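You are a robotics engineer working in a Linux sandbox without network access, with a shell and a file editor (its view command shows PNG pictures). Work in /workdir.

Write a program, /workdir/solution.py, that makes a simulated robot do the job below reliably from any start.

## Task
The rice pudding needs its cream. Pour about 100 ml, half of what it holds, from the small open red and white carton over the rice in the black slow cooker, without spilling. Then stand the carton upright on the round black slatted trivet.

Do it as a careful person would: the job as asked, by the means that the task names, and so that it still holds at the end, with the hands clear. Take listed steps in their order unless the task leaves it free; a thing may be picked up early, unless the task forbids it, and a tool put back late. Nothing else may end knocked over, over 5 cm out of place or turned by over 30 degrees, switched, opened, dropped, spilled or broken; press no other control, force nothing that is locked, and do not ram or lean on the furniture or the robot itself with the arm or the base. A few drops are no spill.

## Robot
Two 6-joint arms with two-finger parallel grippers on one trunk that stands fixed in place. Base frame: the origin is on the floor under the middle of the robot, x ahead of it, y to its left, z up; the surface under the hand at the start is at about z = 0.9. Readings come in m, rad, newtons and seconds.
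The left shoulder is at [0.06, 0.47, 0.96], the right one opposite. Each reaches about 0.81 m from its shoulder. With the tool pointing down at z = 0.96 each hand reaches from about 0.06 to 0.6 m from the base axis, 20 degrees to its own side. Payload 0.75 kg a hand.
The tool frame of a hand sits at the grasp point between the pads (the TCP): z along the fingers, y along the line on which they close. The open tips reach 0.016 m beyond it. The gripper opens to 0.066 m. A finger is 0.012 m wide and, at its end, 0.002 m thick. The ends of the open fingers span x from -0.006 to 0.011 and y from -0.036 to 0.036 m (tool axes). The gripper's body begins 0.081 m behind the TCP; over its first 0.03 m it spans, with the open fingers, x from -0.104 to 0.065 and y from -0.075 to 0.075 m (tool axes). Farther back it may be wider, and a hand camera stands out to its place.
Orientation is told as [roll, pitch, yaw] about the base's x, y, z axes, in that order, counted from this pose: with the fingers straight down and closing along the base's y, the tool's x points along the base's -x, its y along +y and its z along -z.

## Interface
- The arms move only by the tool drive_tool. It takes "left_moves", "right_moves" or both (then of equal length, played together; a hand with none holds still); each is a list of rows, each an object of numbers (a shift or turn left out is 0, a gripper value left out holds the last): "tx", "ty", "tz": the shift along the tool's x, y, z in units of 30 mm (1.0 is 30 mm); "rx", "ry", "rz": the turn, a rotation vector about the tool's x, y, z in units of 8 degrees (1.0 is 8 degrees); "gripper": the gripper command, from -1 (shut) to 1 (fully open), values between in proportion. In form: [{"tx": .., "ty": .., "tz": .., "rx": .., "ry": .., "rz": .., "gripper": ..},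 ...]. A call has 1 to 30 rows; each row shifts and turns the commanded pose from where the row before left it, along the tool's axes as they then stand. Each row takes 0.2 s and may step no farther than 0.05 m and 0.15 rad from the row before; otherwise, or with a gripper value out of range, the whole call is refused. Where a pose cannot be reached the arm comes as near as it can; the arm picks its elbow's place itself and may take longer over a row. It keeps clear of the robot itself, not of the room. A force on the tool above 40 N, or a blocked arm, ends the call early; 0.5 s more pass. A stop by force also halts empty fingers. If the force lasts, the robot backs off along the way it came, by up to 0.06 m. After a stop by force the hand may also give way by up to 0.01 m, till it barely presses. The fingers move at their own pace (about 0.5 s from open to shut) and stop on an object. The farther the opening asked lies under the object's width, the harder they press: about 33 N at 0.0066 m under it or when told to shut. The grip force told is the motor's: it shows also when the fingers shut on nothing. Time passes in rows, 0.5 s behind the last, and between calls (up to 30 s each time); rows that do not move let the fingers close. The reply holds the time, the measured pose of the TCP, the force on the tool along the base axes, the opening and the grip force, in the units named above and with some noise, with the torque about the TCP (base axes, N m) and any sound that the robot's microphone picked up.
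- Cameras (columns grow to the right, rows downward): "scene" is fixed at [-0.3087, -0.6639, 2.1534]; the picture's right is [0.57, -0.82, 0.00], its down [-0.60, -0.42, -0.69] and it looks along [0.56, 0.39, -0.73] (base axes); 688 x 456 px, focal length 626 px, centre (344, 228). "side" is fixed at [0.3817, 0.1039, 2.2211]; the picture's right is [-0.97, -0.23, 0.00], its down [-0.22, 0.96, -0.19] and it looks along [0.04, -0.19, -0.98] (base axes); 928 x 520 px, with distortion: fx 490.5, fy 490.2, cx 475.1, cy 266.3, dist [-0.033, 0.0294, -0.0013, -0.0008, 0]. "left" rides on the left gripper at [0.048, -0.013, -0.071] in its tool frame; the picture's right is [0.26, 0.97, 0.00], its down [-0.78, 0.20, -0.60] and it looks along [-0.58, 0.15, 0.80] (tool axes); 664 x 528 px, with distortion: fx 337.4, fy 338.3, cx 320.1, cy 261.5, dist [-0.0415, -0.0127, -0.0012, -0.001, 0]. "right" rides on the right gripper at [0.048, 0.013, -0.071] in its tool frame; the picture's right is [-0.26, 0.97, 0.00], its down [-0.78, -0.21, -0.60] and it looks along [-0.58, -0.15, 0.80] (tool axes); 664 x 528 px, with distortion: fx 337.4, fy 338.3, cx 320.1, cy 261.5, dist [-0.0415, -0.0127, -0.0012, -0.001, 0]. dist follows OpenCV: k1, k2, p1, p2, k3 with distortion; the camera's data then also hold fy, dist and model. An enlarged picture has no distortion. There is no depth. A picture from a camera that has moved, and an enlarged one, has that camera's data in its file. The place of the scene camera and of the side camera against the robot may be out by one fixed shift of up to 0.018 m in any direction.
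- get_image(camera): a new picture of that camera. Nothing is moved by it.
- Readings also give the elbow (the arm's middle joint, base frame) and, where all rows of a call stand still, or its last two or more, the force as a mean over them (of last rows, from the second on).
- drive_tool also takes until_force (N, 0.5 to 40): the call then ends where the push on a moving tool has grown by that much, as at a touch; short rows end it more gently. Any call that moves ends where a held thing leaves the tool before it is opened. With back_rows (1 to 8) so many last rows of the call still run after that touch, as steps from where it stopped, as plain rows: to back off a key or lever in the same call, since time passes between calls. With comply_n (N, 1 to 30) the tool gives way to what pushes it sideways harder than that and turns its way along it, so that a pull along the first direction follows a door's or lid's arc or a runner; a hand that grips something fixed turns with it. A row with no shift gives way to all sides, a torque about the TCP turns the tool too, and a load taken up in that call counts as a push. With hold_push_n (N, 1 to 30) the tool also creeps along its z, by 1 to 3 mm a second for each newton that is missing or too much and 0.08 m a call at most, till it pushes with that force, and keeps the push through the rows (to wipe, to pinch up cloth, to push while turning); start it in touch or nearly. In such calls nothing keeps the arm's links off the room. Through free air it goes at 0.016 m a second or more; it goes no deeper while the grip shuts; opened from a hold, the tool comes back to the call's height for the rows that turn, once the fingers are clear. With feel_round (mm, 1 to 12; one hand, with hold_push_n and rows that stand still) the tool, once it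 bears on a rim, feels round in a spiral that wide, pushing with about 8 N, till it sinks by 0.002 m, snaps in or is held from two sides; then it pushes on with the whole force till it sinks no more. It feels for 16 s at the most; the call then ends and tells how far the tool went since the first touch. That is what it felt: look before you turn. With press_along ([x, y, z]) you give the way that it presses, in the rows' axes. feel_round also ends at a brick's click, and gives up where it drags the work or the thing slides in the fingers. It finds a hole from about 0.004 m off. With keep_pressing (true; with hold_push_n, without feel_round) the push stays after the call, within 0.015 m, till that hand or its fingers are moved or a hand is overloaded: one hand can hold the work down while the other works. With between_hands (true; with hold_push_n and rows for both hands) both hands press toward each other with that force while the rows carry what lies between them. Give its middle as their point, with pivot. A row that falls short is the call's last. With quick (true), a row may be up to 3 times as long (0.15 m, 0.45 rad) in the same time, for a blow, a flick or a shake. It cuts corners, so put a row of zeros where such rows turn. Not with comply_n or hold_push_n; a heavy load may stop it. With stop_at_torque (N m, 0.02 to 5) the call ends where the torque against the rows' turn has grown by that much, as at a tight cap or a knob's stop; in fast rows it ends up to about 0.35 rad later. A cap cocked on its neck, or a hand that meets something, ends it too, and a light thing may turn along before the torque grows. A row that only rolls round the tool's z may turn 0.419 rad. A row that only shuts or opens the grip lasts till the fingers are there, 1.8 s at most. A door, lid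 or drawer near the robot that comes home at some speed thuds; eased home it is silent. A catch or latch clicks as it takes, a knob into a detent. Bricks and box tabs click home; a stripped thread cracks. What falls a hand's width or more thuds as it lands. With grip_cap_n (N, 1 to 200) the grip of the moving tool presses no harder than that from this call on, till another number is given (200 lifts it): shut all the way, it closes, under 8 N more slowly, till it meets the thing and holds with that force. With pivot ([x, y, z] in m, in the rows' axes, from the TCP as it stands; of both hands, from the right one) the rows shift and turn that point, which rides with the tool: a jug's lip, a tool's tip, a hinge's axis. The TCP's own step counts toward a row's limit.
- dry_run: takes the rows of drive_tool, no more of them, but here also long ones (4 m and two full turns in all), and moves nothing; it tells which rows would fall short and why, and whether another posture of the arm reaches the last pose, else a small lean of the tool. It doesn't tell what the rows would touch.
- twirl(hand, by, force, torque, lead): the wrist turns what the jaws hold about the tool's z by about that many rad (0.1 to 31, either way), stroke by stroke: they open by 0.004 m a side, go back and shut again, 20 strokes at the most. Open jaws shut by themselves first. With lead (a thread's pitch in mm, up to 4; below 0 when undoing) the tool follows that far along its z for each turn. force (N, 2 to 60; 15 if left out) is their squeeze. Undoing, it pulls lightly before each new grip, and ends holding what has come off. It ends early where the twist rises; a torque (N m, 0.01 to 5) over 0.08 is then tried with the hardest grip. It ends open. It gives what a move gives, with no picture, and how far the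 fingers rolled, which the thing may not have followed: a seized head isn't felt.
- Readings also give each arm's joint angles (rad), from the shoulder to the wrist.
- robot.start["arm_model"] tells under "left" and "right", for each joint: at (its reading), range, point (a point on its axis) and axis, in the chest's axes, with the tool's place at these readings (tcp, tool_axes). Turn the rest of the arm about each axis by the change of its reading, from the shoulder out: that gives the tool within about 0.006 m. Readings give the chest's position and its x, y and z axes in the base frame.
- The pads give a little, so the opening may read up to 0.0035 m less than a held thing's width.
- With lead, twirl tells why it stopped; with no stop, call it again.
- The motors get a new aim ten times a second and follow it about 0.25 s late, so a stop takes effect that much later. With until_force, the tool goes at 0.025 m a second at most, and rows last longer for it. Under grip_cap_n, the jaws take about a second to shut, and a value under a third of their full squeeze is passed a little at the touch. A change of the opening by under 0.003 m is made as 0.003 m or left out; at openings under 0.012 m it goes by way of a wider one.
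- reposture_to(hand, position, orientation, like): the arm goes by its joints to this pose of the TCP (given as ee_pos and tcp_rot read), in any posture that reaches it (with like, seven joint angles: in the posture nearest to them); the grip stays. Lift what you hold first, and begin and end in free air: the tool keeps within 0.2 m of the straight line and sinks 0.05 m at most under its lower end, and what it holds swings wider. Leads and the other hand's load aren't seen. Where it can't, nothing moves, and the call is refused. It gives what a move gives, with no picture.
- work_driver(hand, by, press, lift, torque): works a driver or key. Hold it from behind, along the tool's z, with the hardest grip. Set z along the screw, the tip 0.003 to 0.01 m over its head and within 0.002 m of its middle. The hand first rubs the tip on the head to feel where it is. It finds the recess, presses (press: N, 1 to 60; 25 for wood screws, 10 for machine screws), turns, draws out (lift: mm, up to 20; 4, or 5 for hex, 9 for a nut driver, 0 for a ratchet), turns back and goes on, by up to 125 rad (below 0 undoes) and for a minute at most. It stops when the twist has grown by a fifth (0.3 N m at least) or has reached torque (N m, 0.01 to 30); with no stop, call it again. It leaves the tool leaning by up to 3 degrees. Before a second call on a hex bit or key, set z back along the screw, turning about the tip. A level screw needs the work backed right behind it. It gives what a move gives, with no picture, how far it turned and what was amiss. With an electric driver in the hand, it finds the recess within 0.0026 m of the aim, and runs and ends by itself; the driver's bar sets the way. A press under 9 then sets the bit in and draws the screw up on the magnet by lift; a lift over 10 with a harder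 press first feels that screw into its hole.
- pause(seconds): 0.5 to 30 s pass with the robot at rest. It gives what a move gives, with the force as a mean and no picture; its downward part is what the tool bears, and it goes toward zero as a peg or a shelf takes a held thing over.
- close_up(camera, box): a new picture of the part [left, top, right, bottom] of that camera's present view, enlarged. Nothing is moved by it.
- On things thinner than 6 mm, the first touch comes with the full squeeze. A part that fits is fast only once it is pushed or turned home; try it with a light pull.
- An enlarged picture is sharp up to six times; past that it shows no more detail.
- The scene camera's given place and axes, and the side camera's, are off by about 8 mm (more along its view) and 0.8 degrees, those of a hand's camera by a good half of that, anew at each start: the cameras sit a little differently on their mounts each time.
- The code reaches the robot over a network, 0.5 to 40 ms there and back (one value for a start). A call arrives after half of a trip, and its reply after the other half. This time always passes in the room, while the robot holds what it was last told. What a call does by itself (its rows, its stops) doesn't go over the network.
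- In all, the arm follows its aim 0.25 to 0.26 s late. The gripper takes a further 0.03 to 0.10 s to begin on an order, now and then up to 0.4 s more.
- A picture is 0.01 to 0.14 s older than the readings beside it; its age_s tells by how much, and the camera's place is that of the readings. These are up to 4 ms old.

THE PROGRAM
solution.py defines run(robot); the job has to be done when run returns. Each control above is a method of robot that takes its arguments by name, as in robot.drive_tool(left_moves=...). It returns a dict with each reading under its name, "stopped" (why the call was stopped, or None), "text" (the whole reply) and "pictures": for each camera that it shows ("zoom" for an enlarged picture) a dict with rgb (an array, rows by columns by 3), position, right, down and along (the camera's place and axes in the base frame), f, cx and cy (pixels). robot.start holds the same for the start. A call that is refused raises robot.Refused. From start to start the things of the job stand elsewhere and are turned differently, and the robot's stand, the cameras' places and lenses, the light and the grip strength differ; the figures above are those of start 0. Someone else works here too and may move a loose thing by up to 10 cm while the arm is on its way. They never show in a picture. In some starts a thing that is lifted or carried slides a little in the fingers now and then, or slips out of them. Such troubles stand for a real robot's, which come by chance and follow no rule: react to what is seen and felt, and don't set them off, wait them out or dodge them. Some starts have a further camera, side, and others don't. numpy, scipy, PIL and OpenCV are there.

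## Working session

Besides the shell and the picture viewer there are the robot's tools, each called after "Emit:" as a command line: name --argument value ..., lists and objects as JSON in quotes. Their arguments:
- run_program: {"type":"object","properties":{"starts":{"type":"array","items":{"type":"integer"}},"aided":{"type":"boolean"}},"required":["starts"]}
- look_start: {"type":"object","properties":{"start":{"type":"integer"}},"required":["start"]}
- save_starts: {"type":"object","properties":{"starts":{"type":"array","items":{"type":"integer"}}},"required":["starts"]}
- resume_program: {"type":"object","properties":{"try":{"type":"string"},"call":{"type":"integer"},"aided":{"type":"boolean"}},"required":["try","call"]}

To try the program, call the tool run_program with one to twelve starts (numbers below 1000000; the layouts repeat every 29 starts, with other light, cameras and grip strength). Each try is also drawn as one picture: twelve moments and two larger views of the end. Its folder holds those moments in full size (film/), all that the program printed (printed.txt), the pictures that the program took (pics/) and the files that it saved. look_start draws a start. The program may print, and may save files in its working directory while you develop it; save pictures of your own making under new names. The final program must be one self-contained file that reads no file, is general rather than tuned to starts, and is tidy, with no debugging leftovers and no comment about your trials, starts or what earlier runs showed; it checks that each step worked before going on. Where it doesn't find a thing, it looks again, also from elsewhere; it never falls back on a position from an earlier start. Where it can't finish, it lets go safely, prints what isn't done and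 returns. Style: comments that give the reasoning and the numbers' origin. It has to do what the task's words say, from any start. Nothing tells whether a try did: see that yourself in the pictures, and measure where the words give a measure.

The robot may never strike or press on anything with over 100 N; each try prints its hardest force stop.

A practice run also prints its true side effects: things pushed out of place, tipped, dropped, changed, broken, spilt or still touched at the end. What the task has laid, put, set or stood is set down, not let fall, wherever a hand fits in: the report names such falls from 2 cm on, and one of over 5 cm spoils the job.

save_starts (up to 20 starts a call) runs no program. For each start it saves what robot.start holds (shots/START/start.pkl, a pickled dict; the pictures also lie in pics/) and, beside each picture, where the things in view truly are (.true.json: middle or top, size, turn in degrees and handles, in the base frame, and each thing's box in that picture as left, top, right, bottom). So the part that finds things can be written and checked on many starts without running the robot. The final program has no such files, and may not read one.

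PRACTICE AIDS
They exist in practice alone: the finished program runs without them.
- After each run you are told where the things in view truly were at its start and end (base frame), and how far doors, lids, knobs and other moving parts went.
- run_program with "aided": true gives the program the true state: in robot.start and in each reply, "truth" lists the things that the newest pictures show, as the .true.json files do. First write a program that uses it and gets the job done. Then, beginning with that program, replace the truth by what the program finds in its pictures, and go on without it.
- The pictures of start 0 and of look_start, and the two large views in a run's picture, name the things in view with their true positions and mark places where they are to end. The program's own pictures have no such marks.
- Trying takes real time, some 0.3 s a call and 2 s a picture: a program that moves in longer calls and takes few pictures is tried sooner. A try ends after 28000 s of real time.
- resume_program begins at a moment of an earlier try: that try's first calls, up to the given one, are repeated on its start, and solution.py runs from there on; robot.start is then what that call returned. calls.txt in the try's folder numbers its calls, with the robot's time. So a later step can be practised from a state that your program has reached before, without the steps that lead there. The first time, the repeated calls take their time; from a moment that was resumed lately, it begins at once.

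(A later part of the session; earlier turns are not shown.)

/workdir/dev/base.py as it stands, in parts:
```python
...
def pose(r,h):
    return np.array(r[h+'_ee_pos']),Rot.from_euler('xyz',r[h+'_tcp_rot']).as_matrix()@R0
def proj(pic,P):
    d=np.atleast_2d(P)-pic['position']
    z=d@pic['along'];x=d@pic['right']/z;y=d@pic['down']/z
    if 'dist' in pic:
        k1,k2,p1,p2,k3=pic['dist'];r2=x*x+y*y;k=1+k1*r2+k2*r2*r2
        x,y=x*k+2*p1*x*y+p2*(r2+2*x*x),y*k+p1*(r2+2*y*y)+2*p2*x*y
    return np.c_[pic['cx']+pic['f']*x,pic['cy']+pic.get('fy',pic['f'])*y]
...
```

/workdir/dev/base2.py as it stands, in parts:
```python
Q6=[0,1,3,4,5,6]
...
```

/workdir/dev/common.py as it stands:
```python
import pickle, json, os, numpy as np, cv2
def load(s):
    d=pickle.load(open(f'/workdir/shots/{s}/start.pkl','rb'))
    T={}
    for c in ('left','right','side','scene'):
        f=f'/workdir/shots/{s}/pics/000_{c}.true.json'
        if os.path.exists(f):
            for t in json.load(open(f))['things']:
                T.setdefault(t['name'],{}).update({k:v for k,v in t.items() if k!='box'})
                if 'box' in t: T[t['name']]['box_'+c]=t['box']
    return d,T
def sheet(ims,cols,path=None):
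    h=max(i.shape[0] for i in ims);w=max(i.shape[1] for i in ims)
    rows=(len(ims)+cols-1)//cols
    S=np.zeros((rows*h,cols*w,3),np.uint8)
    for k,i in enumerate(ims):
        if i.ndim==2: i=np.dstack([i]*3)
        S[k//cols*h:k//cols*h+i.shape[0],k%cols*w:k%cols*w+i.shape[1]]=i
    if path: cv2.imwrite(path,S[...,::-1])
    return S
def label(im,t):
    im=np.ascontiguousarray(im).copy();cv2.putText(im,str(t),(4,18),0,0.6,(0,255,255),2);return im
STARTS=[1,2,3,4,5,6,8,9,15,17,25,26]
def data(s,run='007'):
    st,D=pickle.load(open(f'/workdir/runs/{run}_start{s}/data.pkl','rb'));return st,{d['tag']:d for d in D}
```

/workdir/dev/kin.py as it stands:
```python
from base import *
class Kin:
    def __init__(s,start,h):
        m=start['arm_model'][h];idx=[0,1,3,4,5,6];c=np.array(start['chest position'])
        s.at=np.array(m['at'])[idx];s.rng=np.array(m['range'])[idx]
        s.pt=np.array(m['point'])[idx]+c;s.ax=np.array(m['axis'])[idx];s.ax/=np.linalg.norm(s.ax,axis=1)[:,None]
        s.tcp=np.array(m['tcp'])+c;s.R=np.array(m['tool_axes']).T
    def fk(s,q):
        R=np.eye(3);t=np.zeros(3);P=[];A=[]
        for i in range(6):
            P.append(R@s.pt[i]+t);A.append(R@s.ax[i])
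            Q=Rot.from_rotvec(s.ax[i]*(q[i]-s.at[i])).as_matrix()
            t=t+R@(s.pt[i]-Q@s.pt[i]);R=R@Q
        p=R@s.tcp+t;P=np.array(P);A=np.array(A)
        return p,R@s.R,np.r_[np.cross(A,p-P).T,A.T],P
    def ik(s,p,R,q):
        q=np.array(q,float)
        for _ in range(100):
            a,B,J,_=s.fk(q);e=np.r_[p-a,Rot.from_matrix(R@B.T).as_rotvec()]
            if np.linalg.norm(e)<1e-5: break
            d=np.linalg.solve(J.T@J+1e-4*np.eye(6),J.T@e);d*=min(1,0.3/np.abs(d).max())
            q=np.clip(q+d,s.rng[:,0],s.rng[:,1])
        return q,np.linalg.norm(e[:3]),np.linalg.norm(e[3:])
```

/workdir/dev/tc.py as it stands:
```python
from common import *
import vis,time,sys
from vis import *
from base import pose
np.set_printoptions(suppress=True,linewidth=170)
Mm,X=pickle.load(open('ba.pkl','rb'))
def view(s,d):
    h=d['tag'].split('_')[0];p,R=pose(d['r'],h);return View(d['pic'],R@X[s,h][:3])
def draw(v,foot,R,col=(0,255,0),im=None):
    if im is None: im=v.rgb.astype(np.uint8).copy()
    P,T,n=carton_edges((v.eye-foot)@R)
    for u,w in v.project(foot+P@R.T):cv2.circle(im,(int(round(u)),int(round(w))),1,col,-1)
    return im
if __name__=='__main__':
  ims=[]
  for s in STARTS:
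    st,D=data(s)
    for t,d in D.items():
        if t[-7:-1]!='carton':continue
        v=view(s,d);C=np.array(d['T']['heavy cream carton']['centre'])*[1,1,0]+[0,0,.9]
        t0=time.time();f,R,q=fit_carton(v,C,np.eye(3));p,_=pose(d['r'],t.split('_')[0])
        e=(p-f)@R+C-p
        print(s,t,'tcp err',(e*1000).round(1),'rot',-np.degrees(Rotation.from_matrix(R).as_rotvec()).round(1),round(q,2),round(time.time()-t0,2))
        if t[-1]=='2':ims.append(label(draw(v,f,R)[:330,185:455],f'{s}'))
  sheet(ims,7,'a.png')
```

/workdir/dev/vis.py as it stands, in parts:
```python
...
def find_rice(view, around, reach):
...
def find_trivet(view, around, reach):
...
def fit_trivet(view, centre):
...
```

View /workdir/dev/a.png

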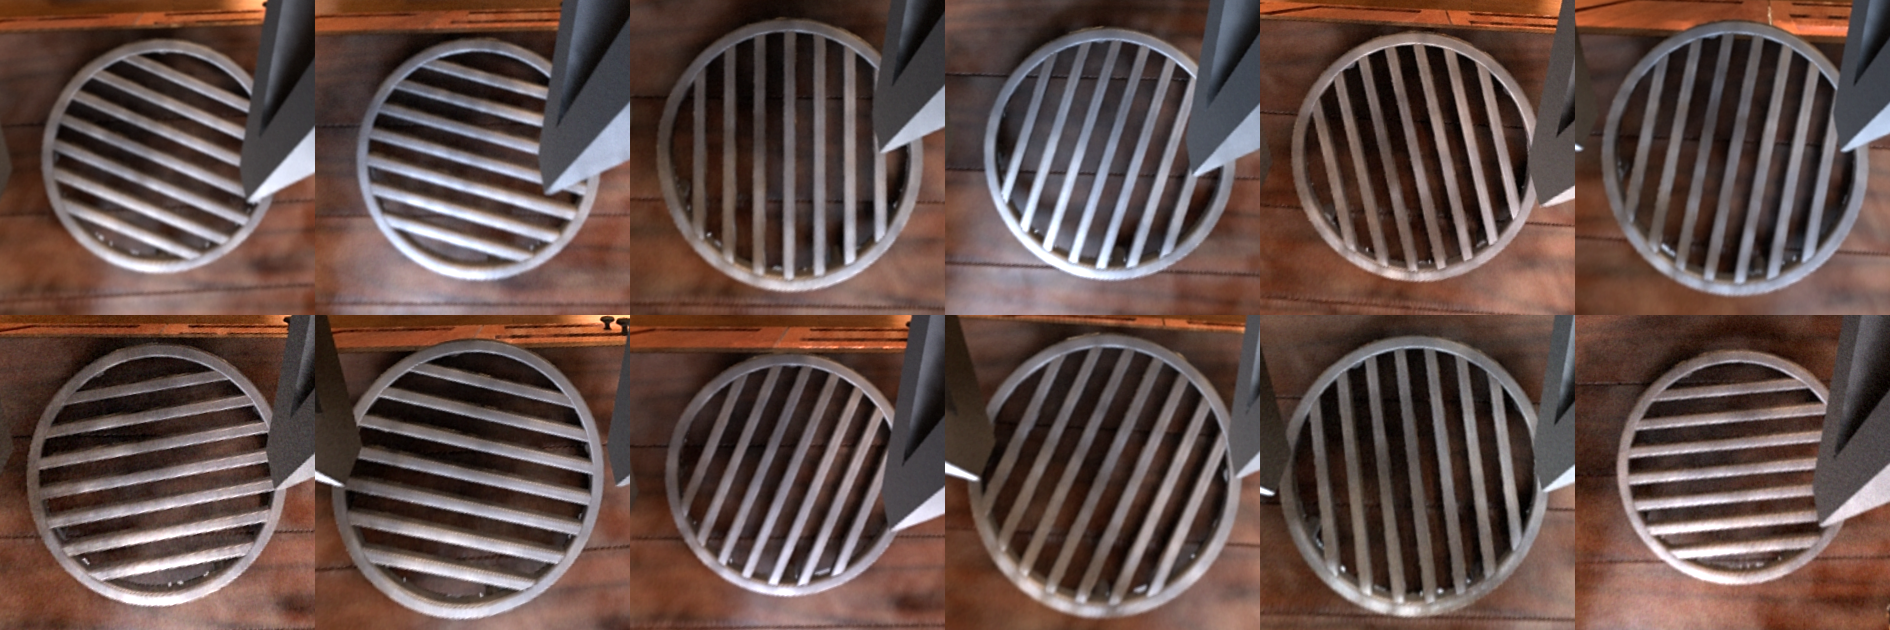

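```bash
cd /workdir/dev; cat > tj.py <<'E'
from tc import *
from kin import Kin
from scipy.optimize import least_squares
CP=pickle.load(open('cposes.pkl','rb'));Q6=[0,1,3,4,5,6];vis.SLAT_PITCH=.0205
def corrected(k,s,d,off):
    h=d['tag'].split('_')[0];q=np.array(d['r'][h+'_joint angles'])[Q6];p,R=pose(d['r'],h);a,A=k.fk(q)[:2];b,B=k.fk(q+off)[:2];Q=B@A.T
    return Q,b-Q@a
for h in('right','left'):
  for s in STARTS:
    st,D=data(s);k=Kin(st,h);obs=[(d,CP[s,t]) for t,d in D.items() if t.startswith(h+'_carton')]
    if not obs:continue
    C=np.array(obs[0][0]['T']['heavy cream carton']['centre'])*[1,1,0]+[0,0,.99]
    def res(off):
        o=[]
        for d,(f,R) in obs:
            Q,t=corrected(k,s,d,off);o+=[(Q@(f+R[:,2]*.09)+t-C)*1000,np.degrees(Rotation.from_matrix(Q@R).as_rotvec())*2]
        return np.r_[np.concatenate(o),off/.05]
    r=least_squares(res,np.zeros(6));o=''
    for t in (('right_crock0','right_crock1') if h=='right' else('left_trivet0','left_trivet1')):
        v=view(s,D[t]);Q,tt=corrected(k,s,D[t],r.x);v.eye=Q@v.eye+tt;v.axes=Q@v.axes
        T=np.array(D[t]['T']['stoneware crock' if h=='right' else 'trivet']['centre'])
        if h=='right':p,q=find_rice(v,T,.1);o+=f' {((p-T)[:2]*1000).round()}'
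        else:p,q=fit_trivet(v,find_trivet(v,T,.1)[0]);o+=f' {((p-T-[0,0,.009])*1000).round()} {q:.2f}'
    print(h,s,'off deg',np.degrees(r.x).round(1),'res',abs(r.fun[:-6]).max().round(1),o)
E
python3 tj.py; python3 - <<'E'
import sys;sys.path.insert(0,'/workdir/dev')
from common import *
o=[]
for s in range(29):
    d,T=load(s);c=T['heavy cream carton']['centre'];t=T['trivet']['centre'];o.append((round(t[1]-c[1],3),t[0],t[1],c[1],s))
for x in sorted(o):print(x)
print(T.keys())
E
```

```text
right 1 off deg [-1.3  0.1  0.4  3.1  0.9 -1.2] res 1.2  [ -4. -28.] [  0. -20.]
right 2 off deg [ 1.2  0.2 -0.3 -3.  -0.2  0.4] res 2.7  [ 10. -28.] [ 18. -22.]
right 3 off deg [ 1.  -0.   0.4 -1.7 -0.8  3.4] res 1.2  [ -4. -26.] [  4. -16.]
right 4 off deg [ 1.4  1.3 -0.9 -3.9  1.2  2.8] res 2.5  [  2. -32.] [  8. -22.]
right 5 off deg [ 0.2  1.1 -1.2 -1.   1.3  4.3] res 2.3  [  0. -32.] [ 10. -22.]
right 6 off deg [ 0.1  0.6 -0.3 -1.   0.7 -0.6] res 1.9  [  4. -32.] [ 12. -24.]
right 8 off deg [ 0.4 -0.4  0.5  0.3 -1.7  3.4] res 1.9  [  4. -14.] [ 10. -12.]
right 9 off deg [ 1.4  0.5 -0.1 -2.7 -1.1  2.5] res 3.9  [  4. -24.] [ 12. -14.]
right 15 off deg [-0.1  1.4 -1.1 -0.2  2.   0.4] res 3.3  [  0. -28.] [  4. -20.]
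right 17 off deg [-1.4 -0.6  0.4  3.9 -0.8 -0.2] res 2.2  [ 10. -22.] [ 10. -16.]
right 25 off deg [ 1.7  1.5 -1.4 -4.7  1.2  1.9] res 4.5  [  0. -34.] [ 14. -22.]
right 26 off deg [-1.2  0.7 -0.6  2.5  1.2 -1.9] res 1.8  [  4. -26.] [  6. -20.]
left 1 off deg [ 0.8  1.4 -1.2 -3.7  0.3 -0.3] res 3.0  [ 0. -0. -0.] 0.66 [ 0. -1. -1.] 0.62
left 3 off deg [-0.3 -0.3  1.   2.2 -1.5  0.7] res 1.4  [ 2. -0. -5.] 0.65 [ 1.  2. -6.] 0.63
left 4 off deg [ 0.1  0.8 -0.8 -0.6  0.1  2.2] res 1.6  [ 1. -2. -0.] 0.63 [ 1. -1.  1.] 0.64
left 5 off deg [-0.2  1.3 -1.2 -0.9  1.5  3. ] res 1.4  [-1.  0. -0.] 0.72 [-1. -2. -1.] 0.70
left 8 off deg [-0.4  0.7 -0.7  1.   1.  -1.6] res 1.0  [-1. -2. -1.] 0.70 [-1. -1. -1.] 0.68
left 9 off deg [-1.6 -0.8  0.7  3.2  0.6 -5.6] res 2.5  [-3. -1. -0.] 0.71 [-4.  1. -4.] 0.68
left 15 off deg [ 0.3  1.2 -1.2 -1.7  1.5  0.2] res 2.0  [-0. -2.  1.] 0.70 [-0. -2. -1.] 0.61
left 17 off deg [-2.1 -0.8  1.3  4.6  0.5  0. ] res 1.9  [-1.  1. -3.] 0.68 [-3.  2. -7.] 0.66
left 25 off deg [-1.4 -0.8  0.7  3.8  0.  -1. ] res 2.1  [-0. -1. -1.] 0.69 [-1.  2. -4.] 0.68
(0.153, 0.354, 0.103, -0.05, 13)
(0.157, 0.374, 0.107, -0.05, 25)
(0.18, 0.338, 0.13, -0.05, 23)
(0.182, 0.354, 0.132, -0.05, 17)
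(0.187, 0.352, 0.137, -0.05, 5)
(0.193, 0.356, 0.143, -0.05, 27)
(0.198, 0.334, 0.098, -0.1, 6)
(0.208, 0.339, 0.158, -0.05, 10)
(0.225, 0.363, 0.175, -0.05, 3)
(0.226, 0.368, 0.176, -0.05, 18)
(0.252, 0.338, 0.202, -0.05, 16)
(0.252, 0.349, 0.152, -0.1, 19)
(0.255, 0.341, 0.255, 0.0, 9)
(0.255, 0.353, 0.205, -0.05, 8)
(0.262, 0.358, 0.212, -0.05, 24)
(0.263, 0.348, 0.213, -0.05, 15)
(0.271, 0.356, 0.221, -0.05, 0)
(0.274, 0.357, 0.274, 0.0, 1)
(0.278, 0.346, 0.228, -0.05, 22)
(0.282, 0.358, 0.282, 0.0, 11)
(0.29, 0.371, 0.19, -0.1, 28)
(0.292, 0.331, 0.192, -0.1, 7)
(0.295, 0.35, 0.245, -0.05, 21)
(0.309, 0.343, 0.159, -0.15, 20)
(0.318, 0.325, 0.168, -0.15, 12)
(0.328, 0.395, 0.228, -0.1, 26)
(0.331, 0.353, 0.181, -0.15, 2)
(0.333, 0.353, 0.283, -0.05, 14)
(0.337, 0.382, 0.287, -0.05, 4)
dict_keys(['heavy cream carton', 'stoneware crock', 'trivet', 'lid', 'measuring cup', 'slow cooker dial', 'stoneware jug', 'cinnamon sugar jar', 'sponge', 'top drawer', 'wooden spoon', 'spoon'])
```

```bash
cd /workdir/dev
ls ../runs/005_start0/film ../runs/006_start0/film; cat > t4.py <<'E'
from common import *
ims=[]
for s in STARTS:
    st,D=data(s);ims.append(D['scene_end']['pic']['rgb'])
sheet([(255*(i/255.)**.6).astype(np.uint8) for i in ims[:6]],3,'a.png')
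E
python3 t4.py
```

```text
../runs/005_start0/film:
00_0s.png
01_6s.png
02_18s.png
03_23s.png
04_35s.png
05_42s.png
06_56s.png
07_63s.png
08_76s.png
09_83s.png
10_97s.png
11_100s.png

../runs/006_start0/film:
00_0s.png
01_7s.png
02_18s.png
03_24s.png
04_32s.png
05_37s.png
06_47s.png
07_52s.png
08_58s.png
09_64s.png
10_75s.png
11_78s.png
```

View /workdir/runs/005_start0/film.png

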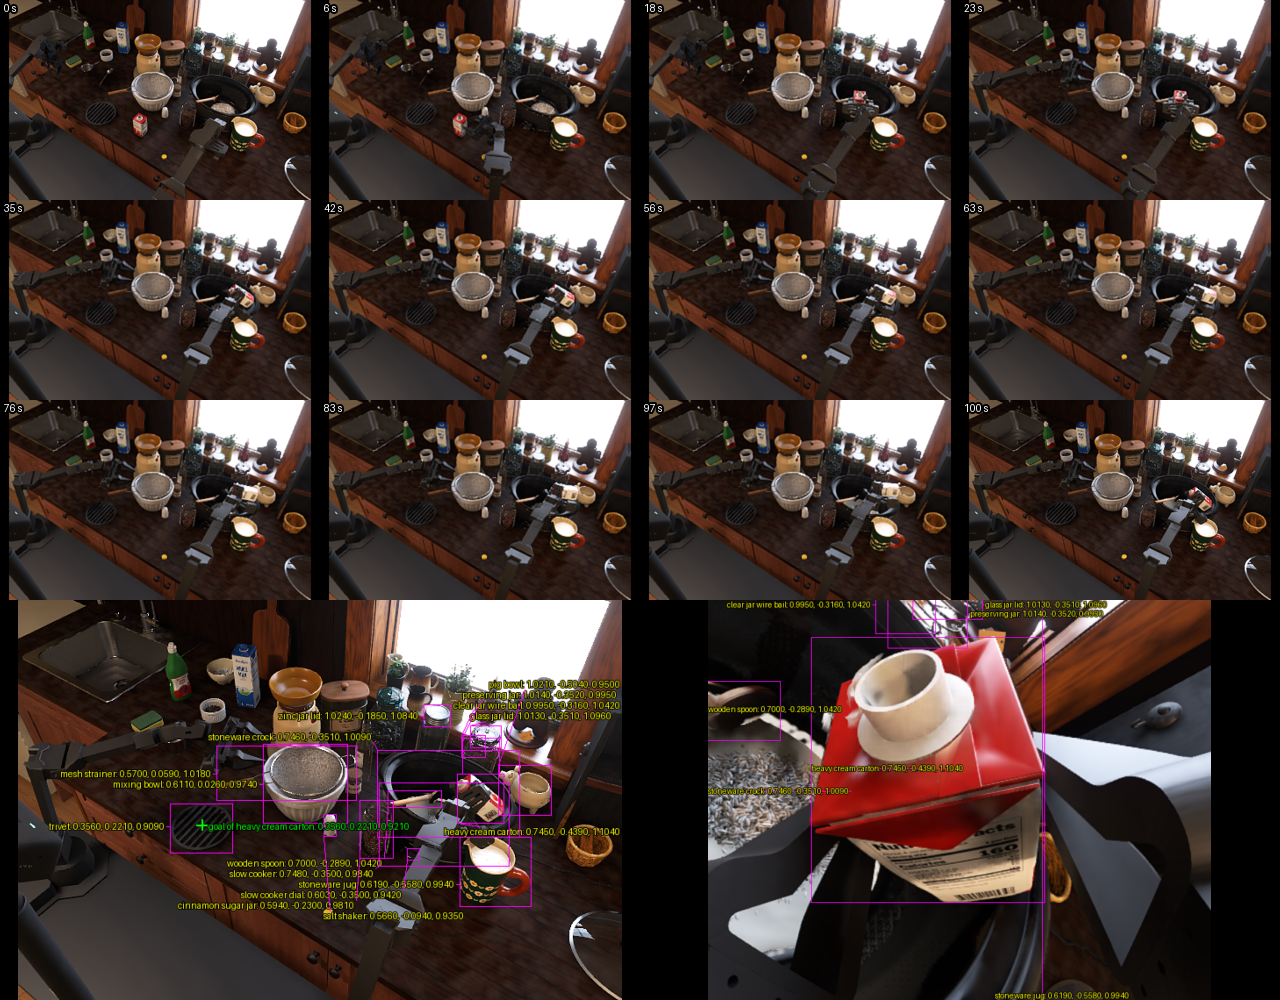

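```bash
cd /workdir/dev; cat > t4.py <<'E'
from common import *
from base import *
ims=[]
for s in STARTS:
    st,D=data(s);pic=D['scene_end']['pic'];r=[d for t,d in D.items() if d['r']][-1]['r']
    C=np.array(D['scene_end']['T']['heavy cream carton']['centre'])*[1,1,0]
    p=C+[0,-.27,1.2];u,v=proj(pic,p)[0];h=int(.2*pic['f']/((p-pic['position'])@pic['along']))
    im=np.pad(pic['rgb'],((200,200),(200,200),(0,0)))[int(v)+200-h:int(v)+200+h,int(u)+200-h:int(u)+200+h]
    ims.append(label(cv2.resize((255*(im/255.)**.5).astype(np.uint8),(450,450),interpolation=cv2.INTER_CUBIC),s))
sheet(ims,4,'a.png')
E
python3 t4.py
```

```text
(no output)
```

View /workdir/dev/a.png

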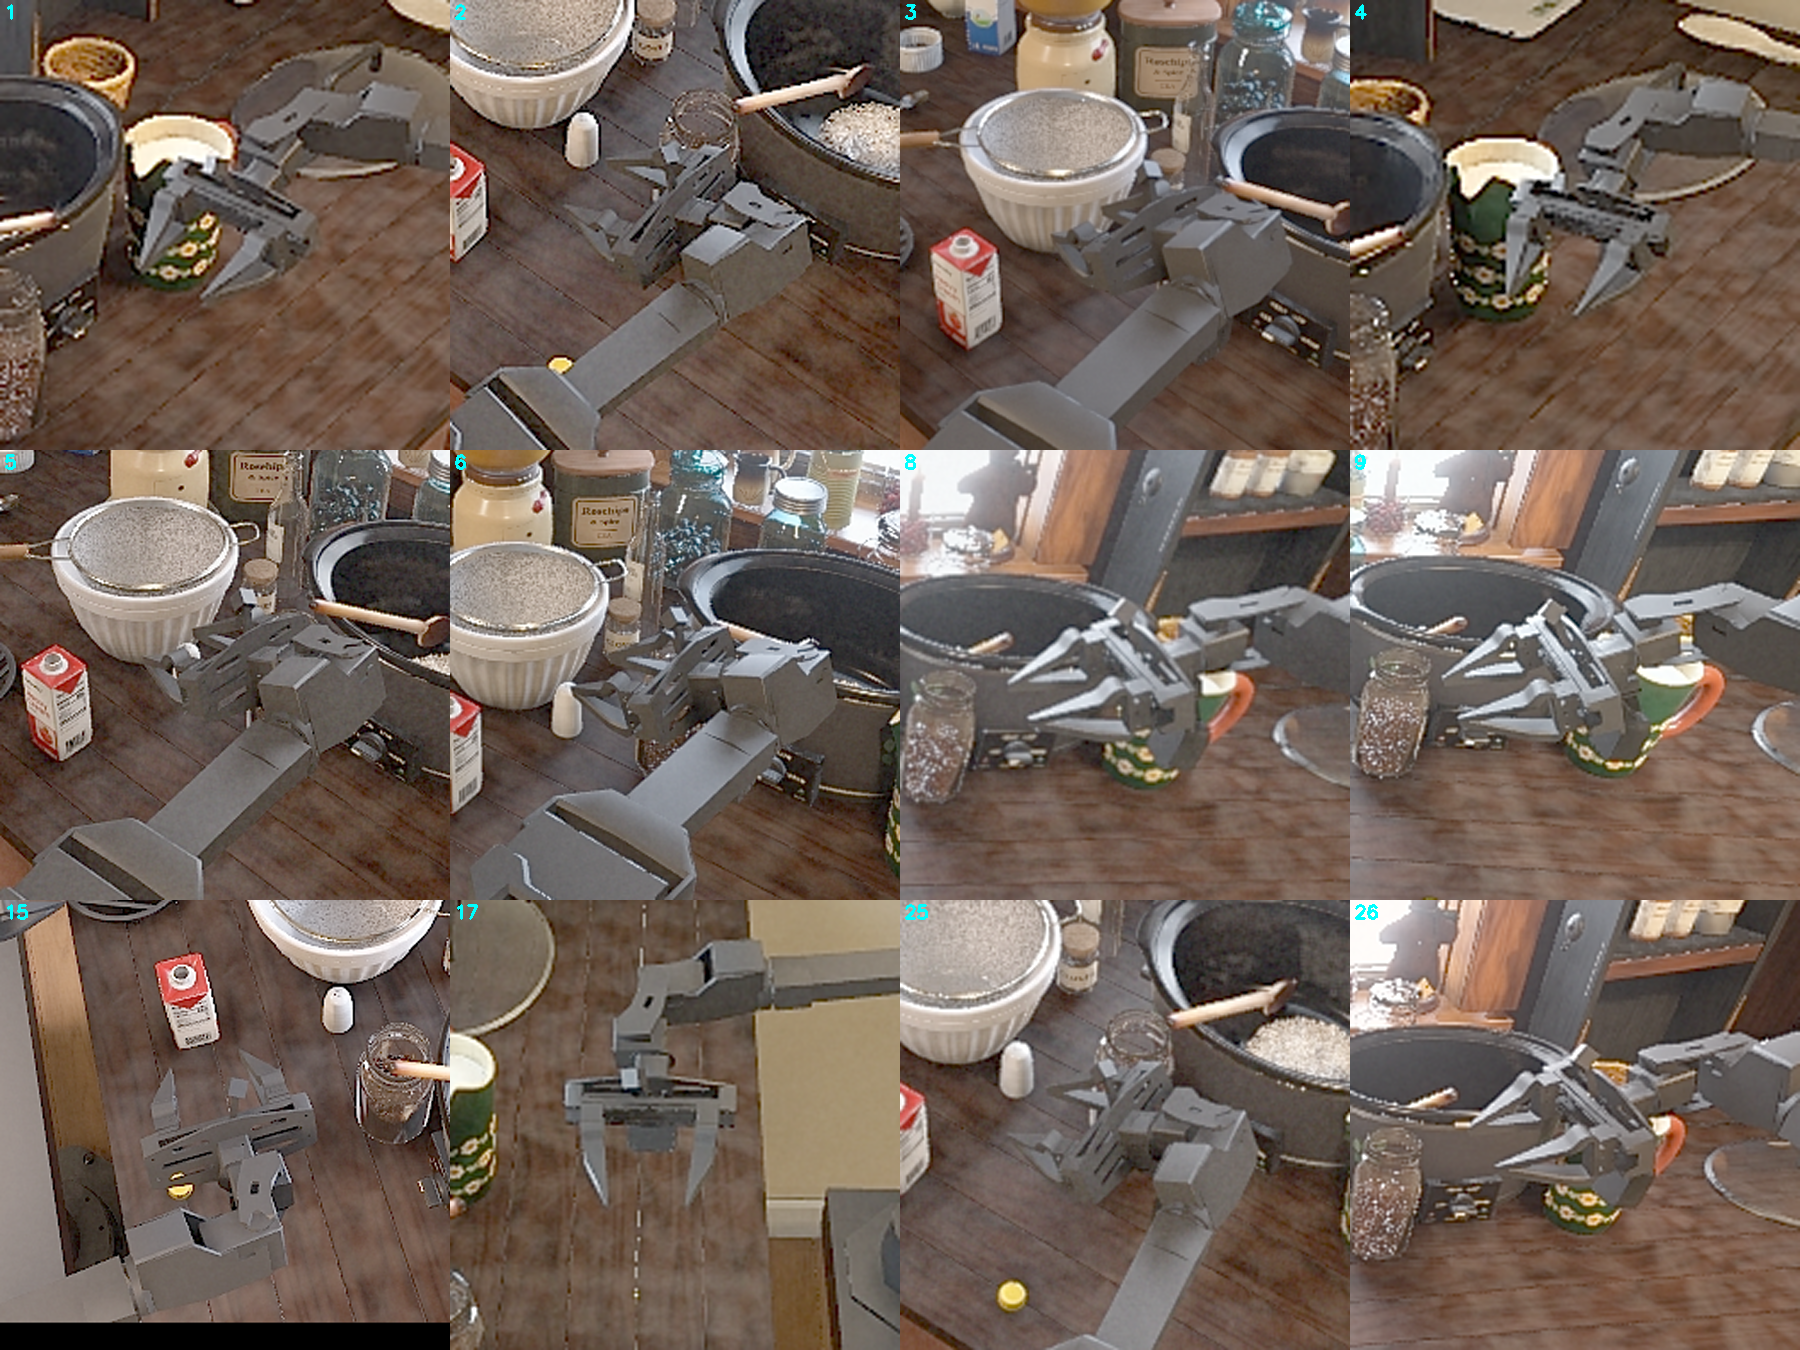

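```bash
cd /workdir; for s in 1 8; do grep -A1 '^t ' runs/007_start$s/printed.txt | grep -v '^--' | sed -e 's/ deg .* F / F /' -e 's/\] \[.*$//' | paste - - | sed -e 's/  */ /g' | cut -c1-200; echo; done; python3 - <<'E'
import re,glob,numpy as np
np.set_printoptions(suppress=True,linewidth=160)
for f in sorted(glob.glob('/workdir/runs/007*/printed.txt')):
    L=[l for l in open(f) if l.startswith('      q')]
    E=np.array([[float(x) for x in re.findall(r'\[(.*?)\]',l)[1].split()] for l in L]);print(f[18:26],E.min(0),E.max(0))
E
```

```text
t 3.3 cmd [ 0.42 -0.47 1.35] err mm [ 3.4 -0.7 -4.8] F [10.2, 2.0, 11.6	 q [ 0. -0.6 1.8 -0. 0.37 -0. ] qerr [-3. 9. -1. 5. 10. -1.]
t 4.3 cmd [ 0.42 -0.47 1.35] err mm [ 3.5 -0.9 -4.5] F [8.7, 1.7, 12.2	 q [ 0. -0.6 1.8 -0. 0.37 -0. ] qerr [ -7. 7. 4. 21. 0. -23.]
t 5.2 cmd [ 0.42 -0.47 1.35] err mm [ 3.1 -0.7 -4.4] F [10.2, 1.8, 11.1	 q [ 0. -0.6 1.8 -0. 0.37 -0. ] qerr [ -7. 7. 4. 24. 0. -27.]
t 6.4 cmd [ 0.42 -0.47 1.35] err mm [ 3. -0.7 -4.8] F [8.1, 1.7, 10.6	 q [ 0. -0.6 1.8 -0. 0.37 -0. ] qerr [-10. 5. 6. 42. 0. -43.]
t 9.5 cmd [0.42 0.47 1.35] err mm [ 4.2 -0.2 -5.6] F [8.7, 1.4, 10.5	 q [ 0. -0.6 1.8 -0. 0.37 -0. ] qerr [ 3. 11. 1. -14. 11. 13.]
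t 10.5 cmd [0.42 0.47 1.35] err mm [ 4.3 -0.7 -4.8] F [8.5, -1.8, 10.2	 q [ 0. -0.6 1.8 -0. 0.37 -0. ] qerr [ 3. 11. 2. -10. 1. 8.]
t 11.6 cmd [0.42 0.47 1.35] err mm [ 4.3 -0.9 -5.1] F [7.6, -2.2, 10.3	 q [ 0. -0.6 1.8 -0. 0.37 -0. ] qerr [ 3. 11. 4. -5. 1. 6.]
t 12.8 cmd [0.42 0.47 1.35] err mm [ 3.9 -0.6 -5.4] F [5.9, -0.7, 4.5	 q [ 0. -0.6 1.8 -0. 0.37 -0. ] qerr [-0. 9. 4. 14. 1. -9.]
t 18.3 cmd [ 0.53 -0.36 1.27] err mm [-0.1 -3.6 -2.8] F [-15.2, -2.9, -16.3	 q [ 0.13 -0.03 1.18 0.29 1.07 2.82] qerr [-6. -4. 10. -6. 1. -9.]
t 19.7 cmd [ 0.61 -0.35 1.22] err mm [-3.5 -3. -4.7] F [-18.7, -2.6, -12.7	 q [0.13 0.21 1.05 0.31 0.97 2.78] qerr [ -2. -11. 22. -11. 7. 4.]
t 25.5 cmd [0.257 0.274 1.2 ] err mm [-1.4 -0.1 1.1] F [1.6, 2.0, 0.2	 q [ 1.35 -0.49 1.81 -0.85 1.57 -1.91] qerr [10. -4. 3. -7. 3. 14.]
t 27.0 cmd [0.267 0.274 1.06 ] err mm [ 0.4 -0.7 5. ] F [-0.9, 0.3, 6.0	 q [ 1.35 -0.49 2.32 -1.01 1.25 -1.47] qerr [ 1. 2. -18. 4. 15. -9.]
t 28.6 cmd [0.257 0.274 1.2 ] err mm [-1.1 -1.8 -8.1] F [1.9, 4.1, -7.7	 q [ 1.4 -0.51 1.87 -0.94 1.56 -1.84] qerr [10. 5. 28. -8. -3. 19.]
t 31.5 cmd [ 0.39 -0.17 1.17] err mm [ 7.2 -1.3 -6.7] F [11.4, 5.4, 5.7	 q [ 0.39 -0. 1.49 0.9 1.3 1.87] qerr [ -6. 21. -9. -14. -0. 6.]
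t 33.1 cmd [ 0.39 -0.1 1.06] err mm [ 2.9 -2.2 3.3] F [3.7, 0.2, 5.8	 q [0.51 0.14 1.82 1.36 0.98 1.35] qerr [ -6. -2. -15. -27. 4. 18.]
t 34.8 cmd [ 0.39 -0.065 1.015] err mm [ 0.8 -2.9 -0.3] F [1.2, -0.3, 4.7	 q [0.59 0.26 1.82 1.47 0.89 1.22] qerr [ -7. -2. 1. -13. 2. -1.]
t 36.8 cmd [ 0.39 -0.2 1.17] err mm [ 3.9 3.3 -17.5] F [-1.3, 0.0, -9.9	 q [ 0.25 -0.06 1.69 1.19 1.32 1.61] qerr [ 6. 29. 17. -3. -11. -13.]
t 39.1 cmd [0.24 0.03 1.15] err mm [-0. 2.2 -4.6] F [0.9, 17.7, -7.9	 q [ 1.53 0.29 1.17 -0.96 1.61 -1.69] qerr [ 0. -7. 27. -4. -5. 10.]
t 40.5 cmd [0.29 0. 1.06] err mm [-1. -1.5 0.7] F [-1.5, -2.3, 4.9	 q [ 1.48 0.44 1.38 -1.22 1.4 -1.38] qerr [ 2. 8. -15. 1. 10. -6.]
t 42.2 cmd [0.325 0. 1.015] err mm [-0.9 -0.5 2.1] F [-0.4, -3.3, 5.1	 q [ 1.4 0.5 1.43 -1.26 1.29 -1.29] qerr [ 4. 5. -8. -2. 11. -4.]
t 44.0 cmd [0.27 0.1 1.15] err mm [ 0.3 -7.6 -9. ] F [2.8, -15.2, 2.6	 q [ 1.5 0.04 1.63 -1.2 1.47 -1.5 ] qerr [ 2. 36. -10. -11. 4. 5.]

t 3.4 cmd [ 0.42 -0.47 1.35] err mm [ 4.7 -0.1 -3.6] F [9.7, 2.8, 12.2	 q [ 0. -0.6 1.8 -0. 0.37 -0. ] qerr [ -2. 14. -6. 10. 9. -12.]
t 4.3 cmd [ 0.42 -0.47 1.35] err mm [ 4.6 -0.2 -3.7] F [8.5, 2.4, 8.4	 q [ 0. -0.6 1.8 -0. 0.37 -0. ] qerr [ -5. 14. -6. 23. 9. -24.]
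t 5.2 cmd [ 0.42 -0.47 1.35] err mm [ 4.5 -2.1 -4.1] F [9.0, -1.5, 8.5	 q [ 0. -0.6 1.8 -0. 0.37 -0. ] qerr [ -2. 14. -5. -16. 9. 10.]
t 6.3 cmd [ 0.42 -0.47 1.35] err mm [ 4.6 -0.8 -4. ] F [9.0, -1.8, 8.4	 q [ 0. -0.6 1.8 -0. 0.37 -0. ] qerr [ -7. 14. -5. 24. 9. -24.]
t 9.5 cmd [0.42 0.47 1.35] err mm [ 3.4 -0.9 -4.8] F [9.8, -1.3, 11.3	 q [-0. -0.6 1.8 0. 0.37 -0. ] qerr [ 2. 9. -2. 6. 9. -9.]
t 10.4 cmd [0.42 0.47 1.35] err mm [ 3.2 0. -4.3] F [9.0, 1.3, 8.7	 q [-0. -0.6 1.8 0. 0.37 -0. ] qerr [ -3. 9. 0. 20. 8. -22.]
t 11.3 cmd [0.42 0.47 1.35] err mm [ 3.1 0. -4.5] F [7.9, -1.7, 9.6	 q [-0. -0.6 1.8 0. 0.37 -0. ] qerr [ -3. 9. 0. 22. 8. -22.]
t 12.5 cmd [0.42 0.47 1.35] err mm [ 3. -0.1 -4.7] F [9.1, -1.8, 9.2	 q [-0. -0.6 1.8 0. 0.37 -0. ] qerr [ -3. 7. 1. 23. 6. -22.]
t 18.1 cmd [ 0.53 -0.41 1.27] err mm [-1.4 -0.7 -1.4] F [-15.1, 1.0, -15.7	 q [-0.03 -0.04 1.19 0.42 1.12 2.67] qerr [ 0. -5. 7. -8. 0. -0.]
t 19.4 cmd [ 0.61 -0.4 1.22] err mm [-2.9 -3.8 -1.6] F [-19.3, 0.2, -12.3	 q [0. 0.19 1.07 0.42 1.01 2.65] qerr [-7. -6. 5. -3. 15. 2.]
t 25.2 cmd [0.253 0.205 1.2 ] err mm [-1.2 0.9 -4.3] F [-0.6, 12.2, -12.2	 q [ 1.42 -0.28 1.64 -0.86 1.6 -1.83] qerr [ 5. -5. 19. -3. -2. 10.]
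t 26.7 cmd [0.263 0.205 1.06 ] err mm [-2.3 1. 3.3] F [-0.6, -1.3, 6.5	 q [ 1.42 -0.25 2.13 -1.01 1.28 -1.4 ] qerr [ 8. -10. -2. 5. 9. -5.]
t 28.2 cmd [0.253 0.205 1.2 ] err mm [ -1.9 -3.4 -10.4] F [0.6, 3.9, -10.0	 q [ 1.46 -0.29 1.69 -0.95 1.58 -1.77] qerr [ 12. 17. 23. -11. 5. 14.]
t 31.1 cmd [ 0.39 -0.22 1.17] err mm [ 7. -1.3 -8.2] F [15.8, 3.3, 6.6	 q [ 0.26 -0.06 1.56 0.93 1.4 1.78] qerr [-5. 21. -2. -7. -6. 0.]
t 32.7 cmd [ 0.39 -0.15 1.06] err mm [ 0.6 -2. 3.8] F [3.2, 0.0, 7.3	 q [0.39 0.07 1.91 1.34 1.08 1.29] qerr [ -2. -9. -9. -21. -1. 13.]
t 34.4 cmd [ 0.39 -0.115 1.015] err mm [ 0.7 -2.1 2.8] F [3.9, -0.3, 6.6	 q [0.48 0.19 1.93 1.45 0.98 1.16] qerr [ -4. -9. -3. -16. -0. 4.]
t 36.3 cmd [ 0.39 -0.25 1.17] err mm [ 3.9 2. -14. ] F [-0.1, 2.3, -9.0	 q [ 0.11 -0.09 1.72 1.19 1.45 1.55] qerr [ 7. 25. 13. -5. -9. -6.]
t 38.5 cmd [ 0.24 -0.02 1.15] err mm [-0.1 0.8 -5.6] F [0.5, 27.2, -11.5	 q [ 1.54 0.51 0.81 -0.97 1.68 -1.79] qerr [ 1. -1. 21. -3. -1. 2.]
t 39.8 cmd [ 0.29 -0.05 1.06] err mm [-1.8 0. -1.1] F [-0.4, -3.0, 5.4	 q [ 1.48 0.63 1.06 -1.2 1.45 -1.5 ] qerr [ 4. 2. -4. 3. 6. 0.]
t 41.5 cmd [ 0.325 -0.05 1.015] err mm [-2.8 -1. -1.6] F [-0.3, -5.4, 6.0	 q [ 1.42 0.67 1.12 -1.22 1.35 -1.41] qerr [ 5. 6. -8. 1. 10. 2.]
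t 43.2 cmd [0.27 0.05 1.15] err mm [ 1.5 -7.2 -17.4] F [3.1, -21.3, 3.2	 q [ 1.51 0.21 1.41 -1.19 1.5 -1.54] qerr [-1. 39. 4. -9. -2. 17.]

start1/p [-10. -11. -18. -27. -11. -43.] [10. 36. 28. 42. 15. 19.]
start15/ [ -3. -13. -12. -31.  -7. -20.] [ 8. 39. 17. 23. 18. 29.]
start17/ [ -6.  -8. -12. -19. -12. -29.] [ 7. 37. 27. 28. 14. 13.]
start2/p [ -6. -10. -15. -14.  -5. -23.] [ 8. 30. 14. 26. 18. 12.]
start25/ [ -4. -11. -12. -33.  -8.  -8.] [11. 39. 30.  8. 19. 33.]
start26/ [ -6.  -8. -13. -26.  -7.  -7.] [ 9. 21. 19.  8. 14. 20.]
start3/p [ -4.  -9. -13. -24.  -9. -11.] [ 9. 42. 18. 16. 15. 25.]
start4/p [ -4. -13. -12. -25. -10. -22.] [15. 39. 35. 23. 22. 16.]
start5/p [-12. -15.  -9. -20. -10. -39.] [ 8. 39. 17. 47. 14. 10.]
start6/p [ -7.  -8. -11. -24.  -3. -12.] [ 8. 24. 14. 10. 22. 25.]
start8/p [ -7. -10.  -9. -21.  -9. -24.] [12. 39. 23. 24. 15. 17.]
start9/p [ -5.  -7. -12. -36.  -5. -27.] [ 9. 46. 18. 30. 20. 33.]
```

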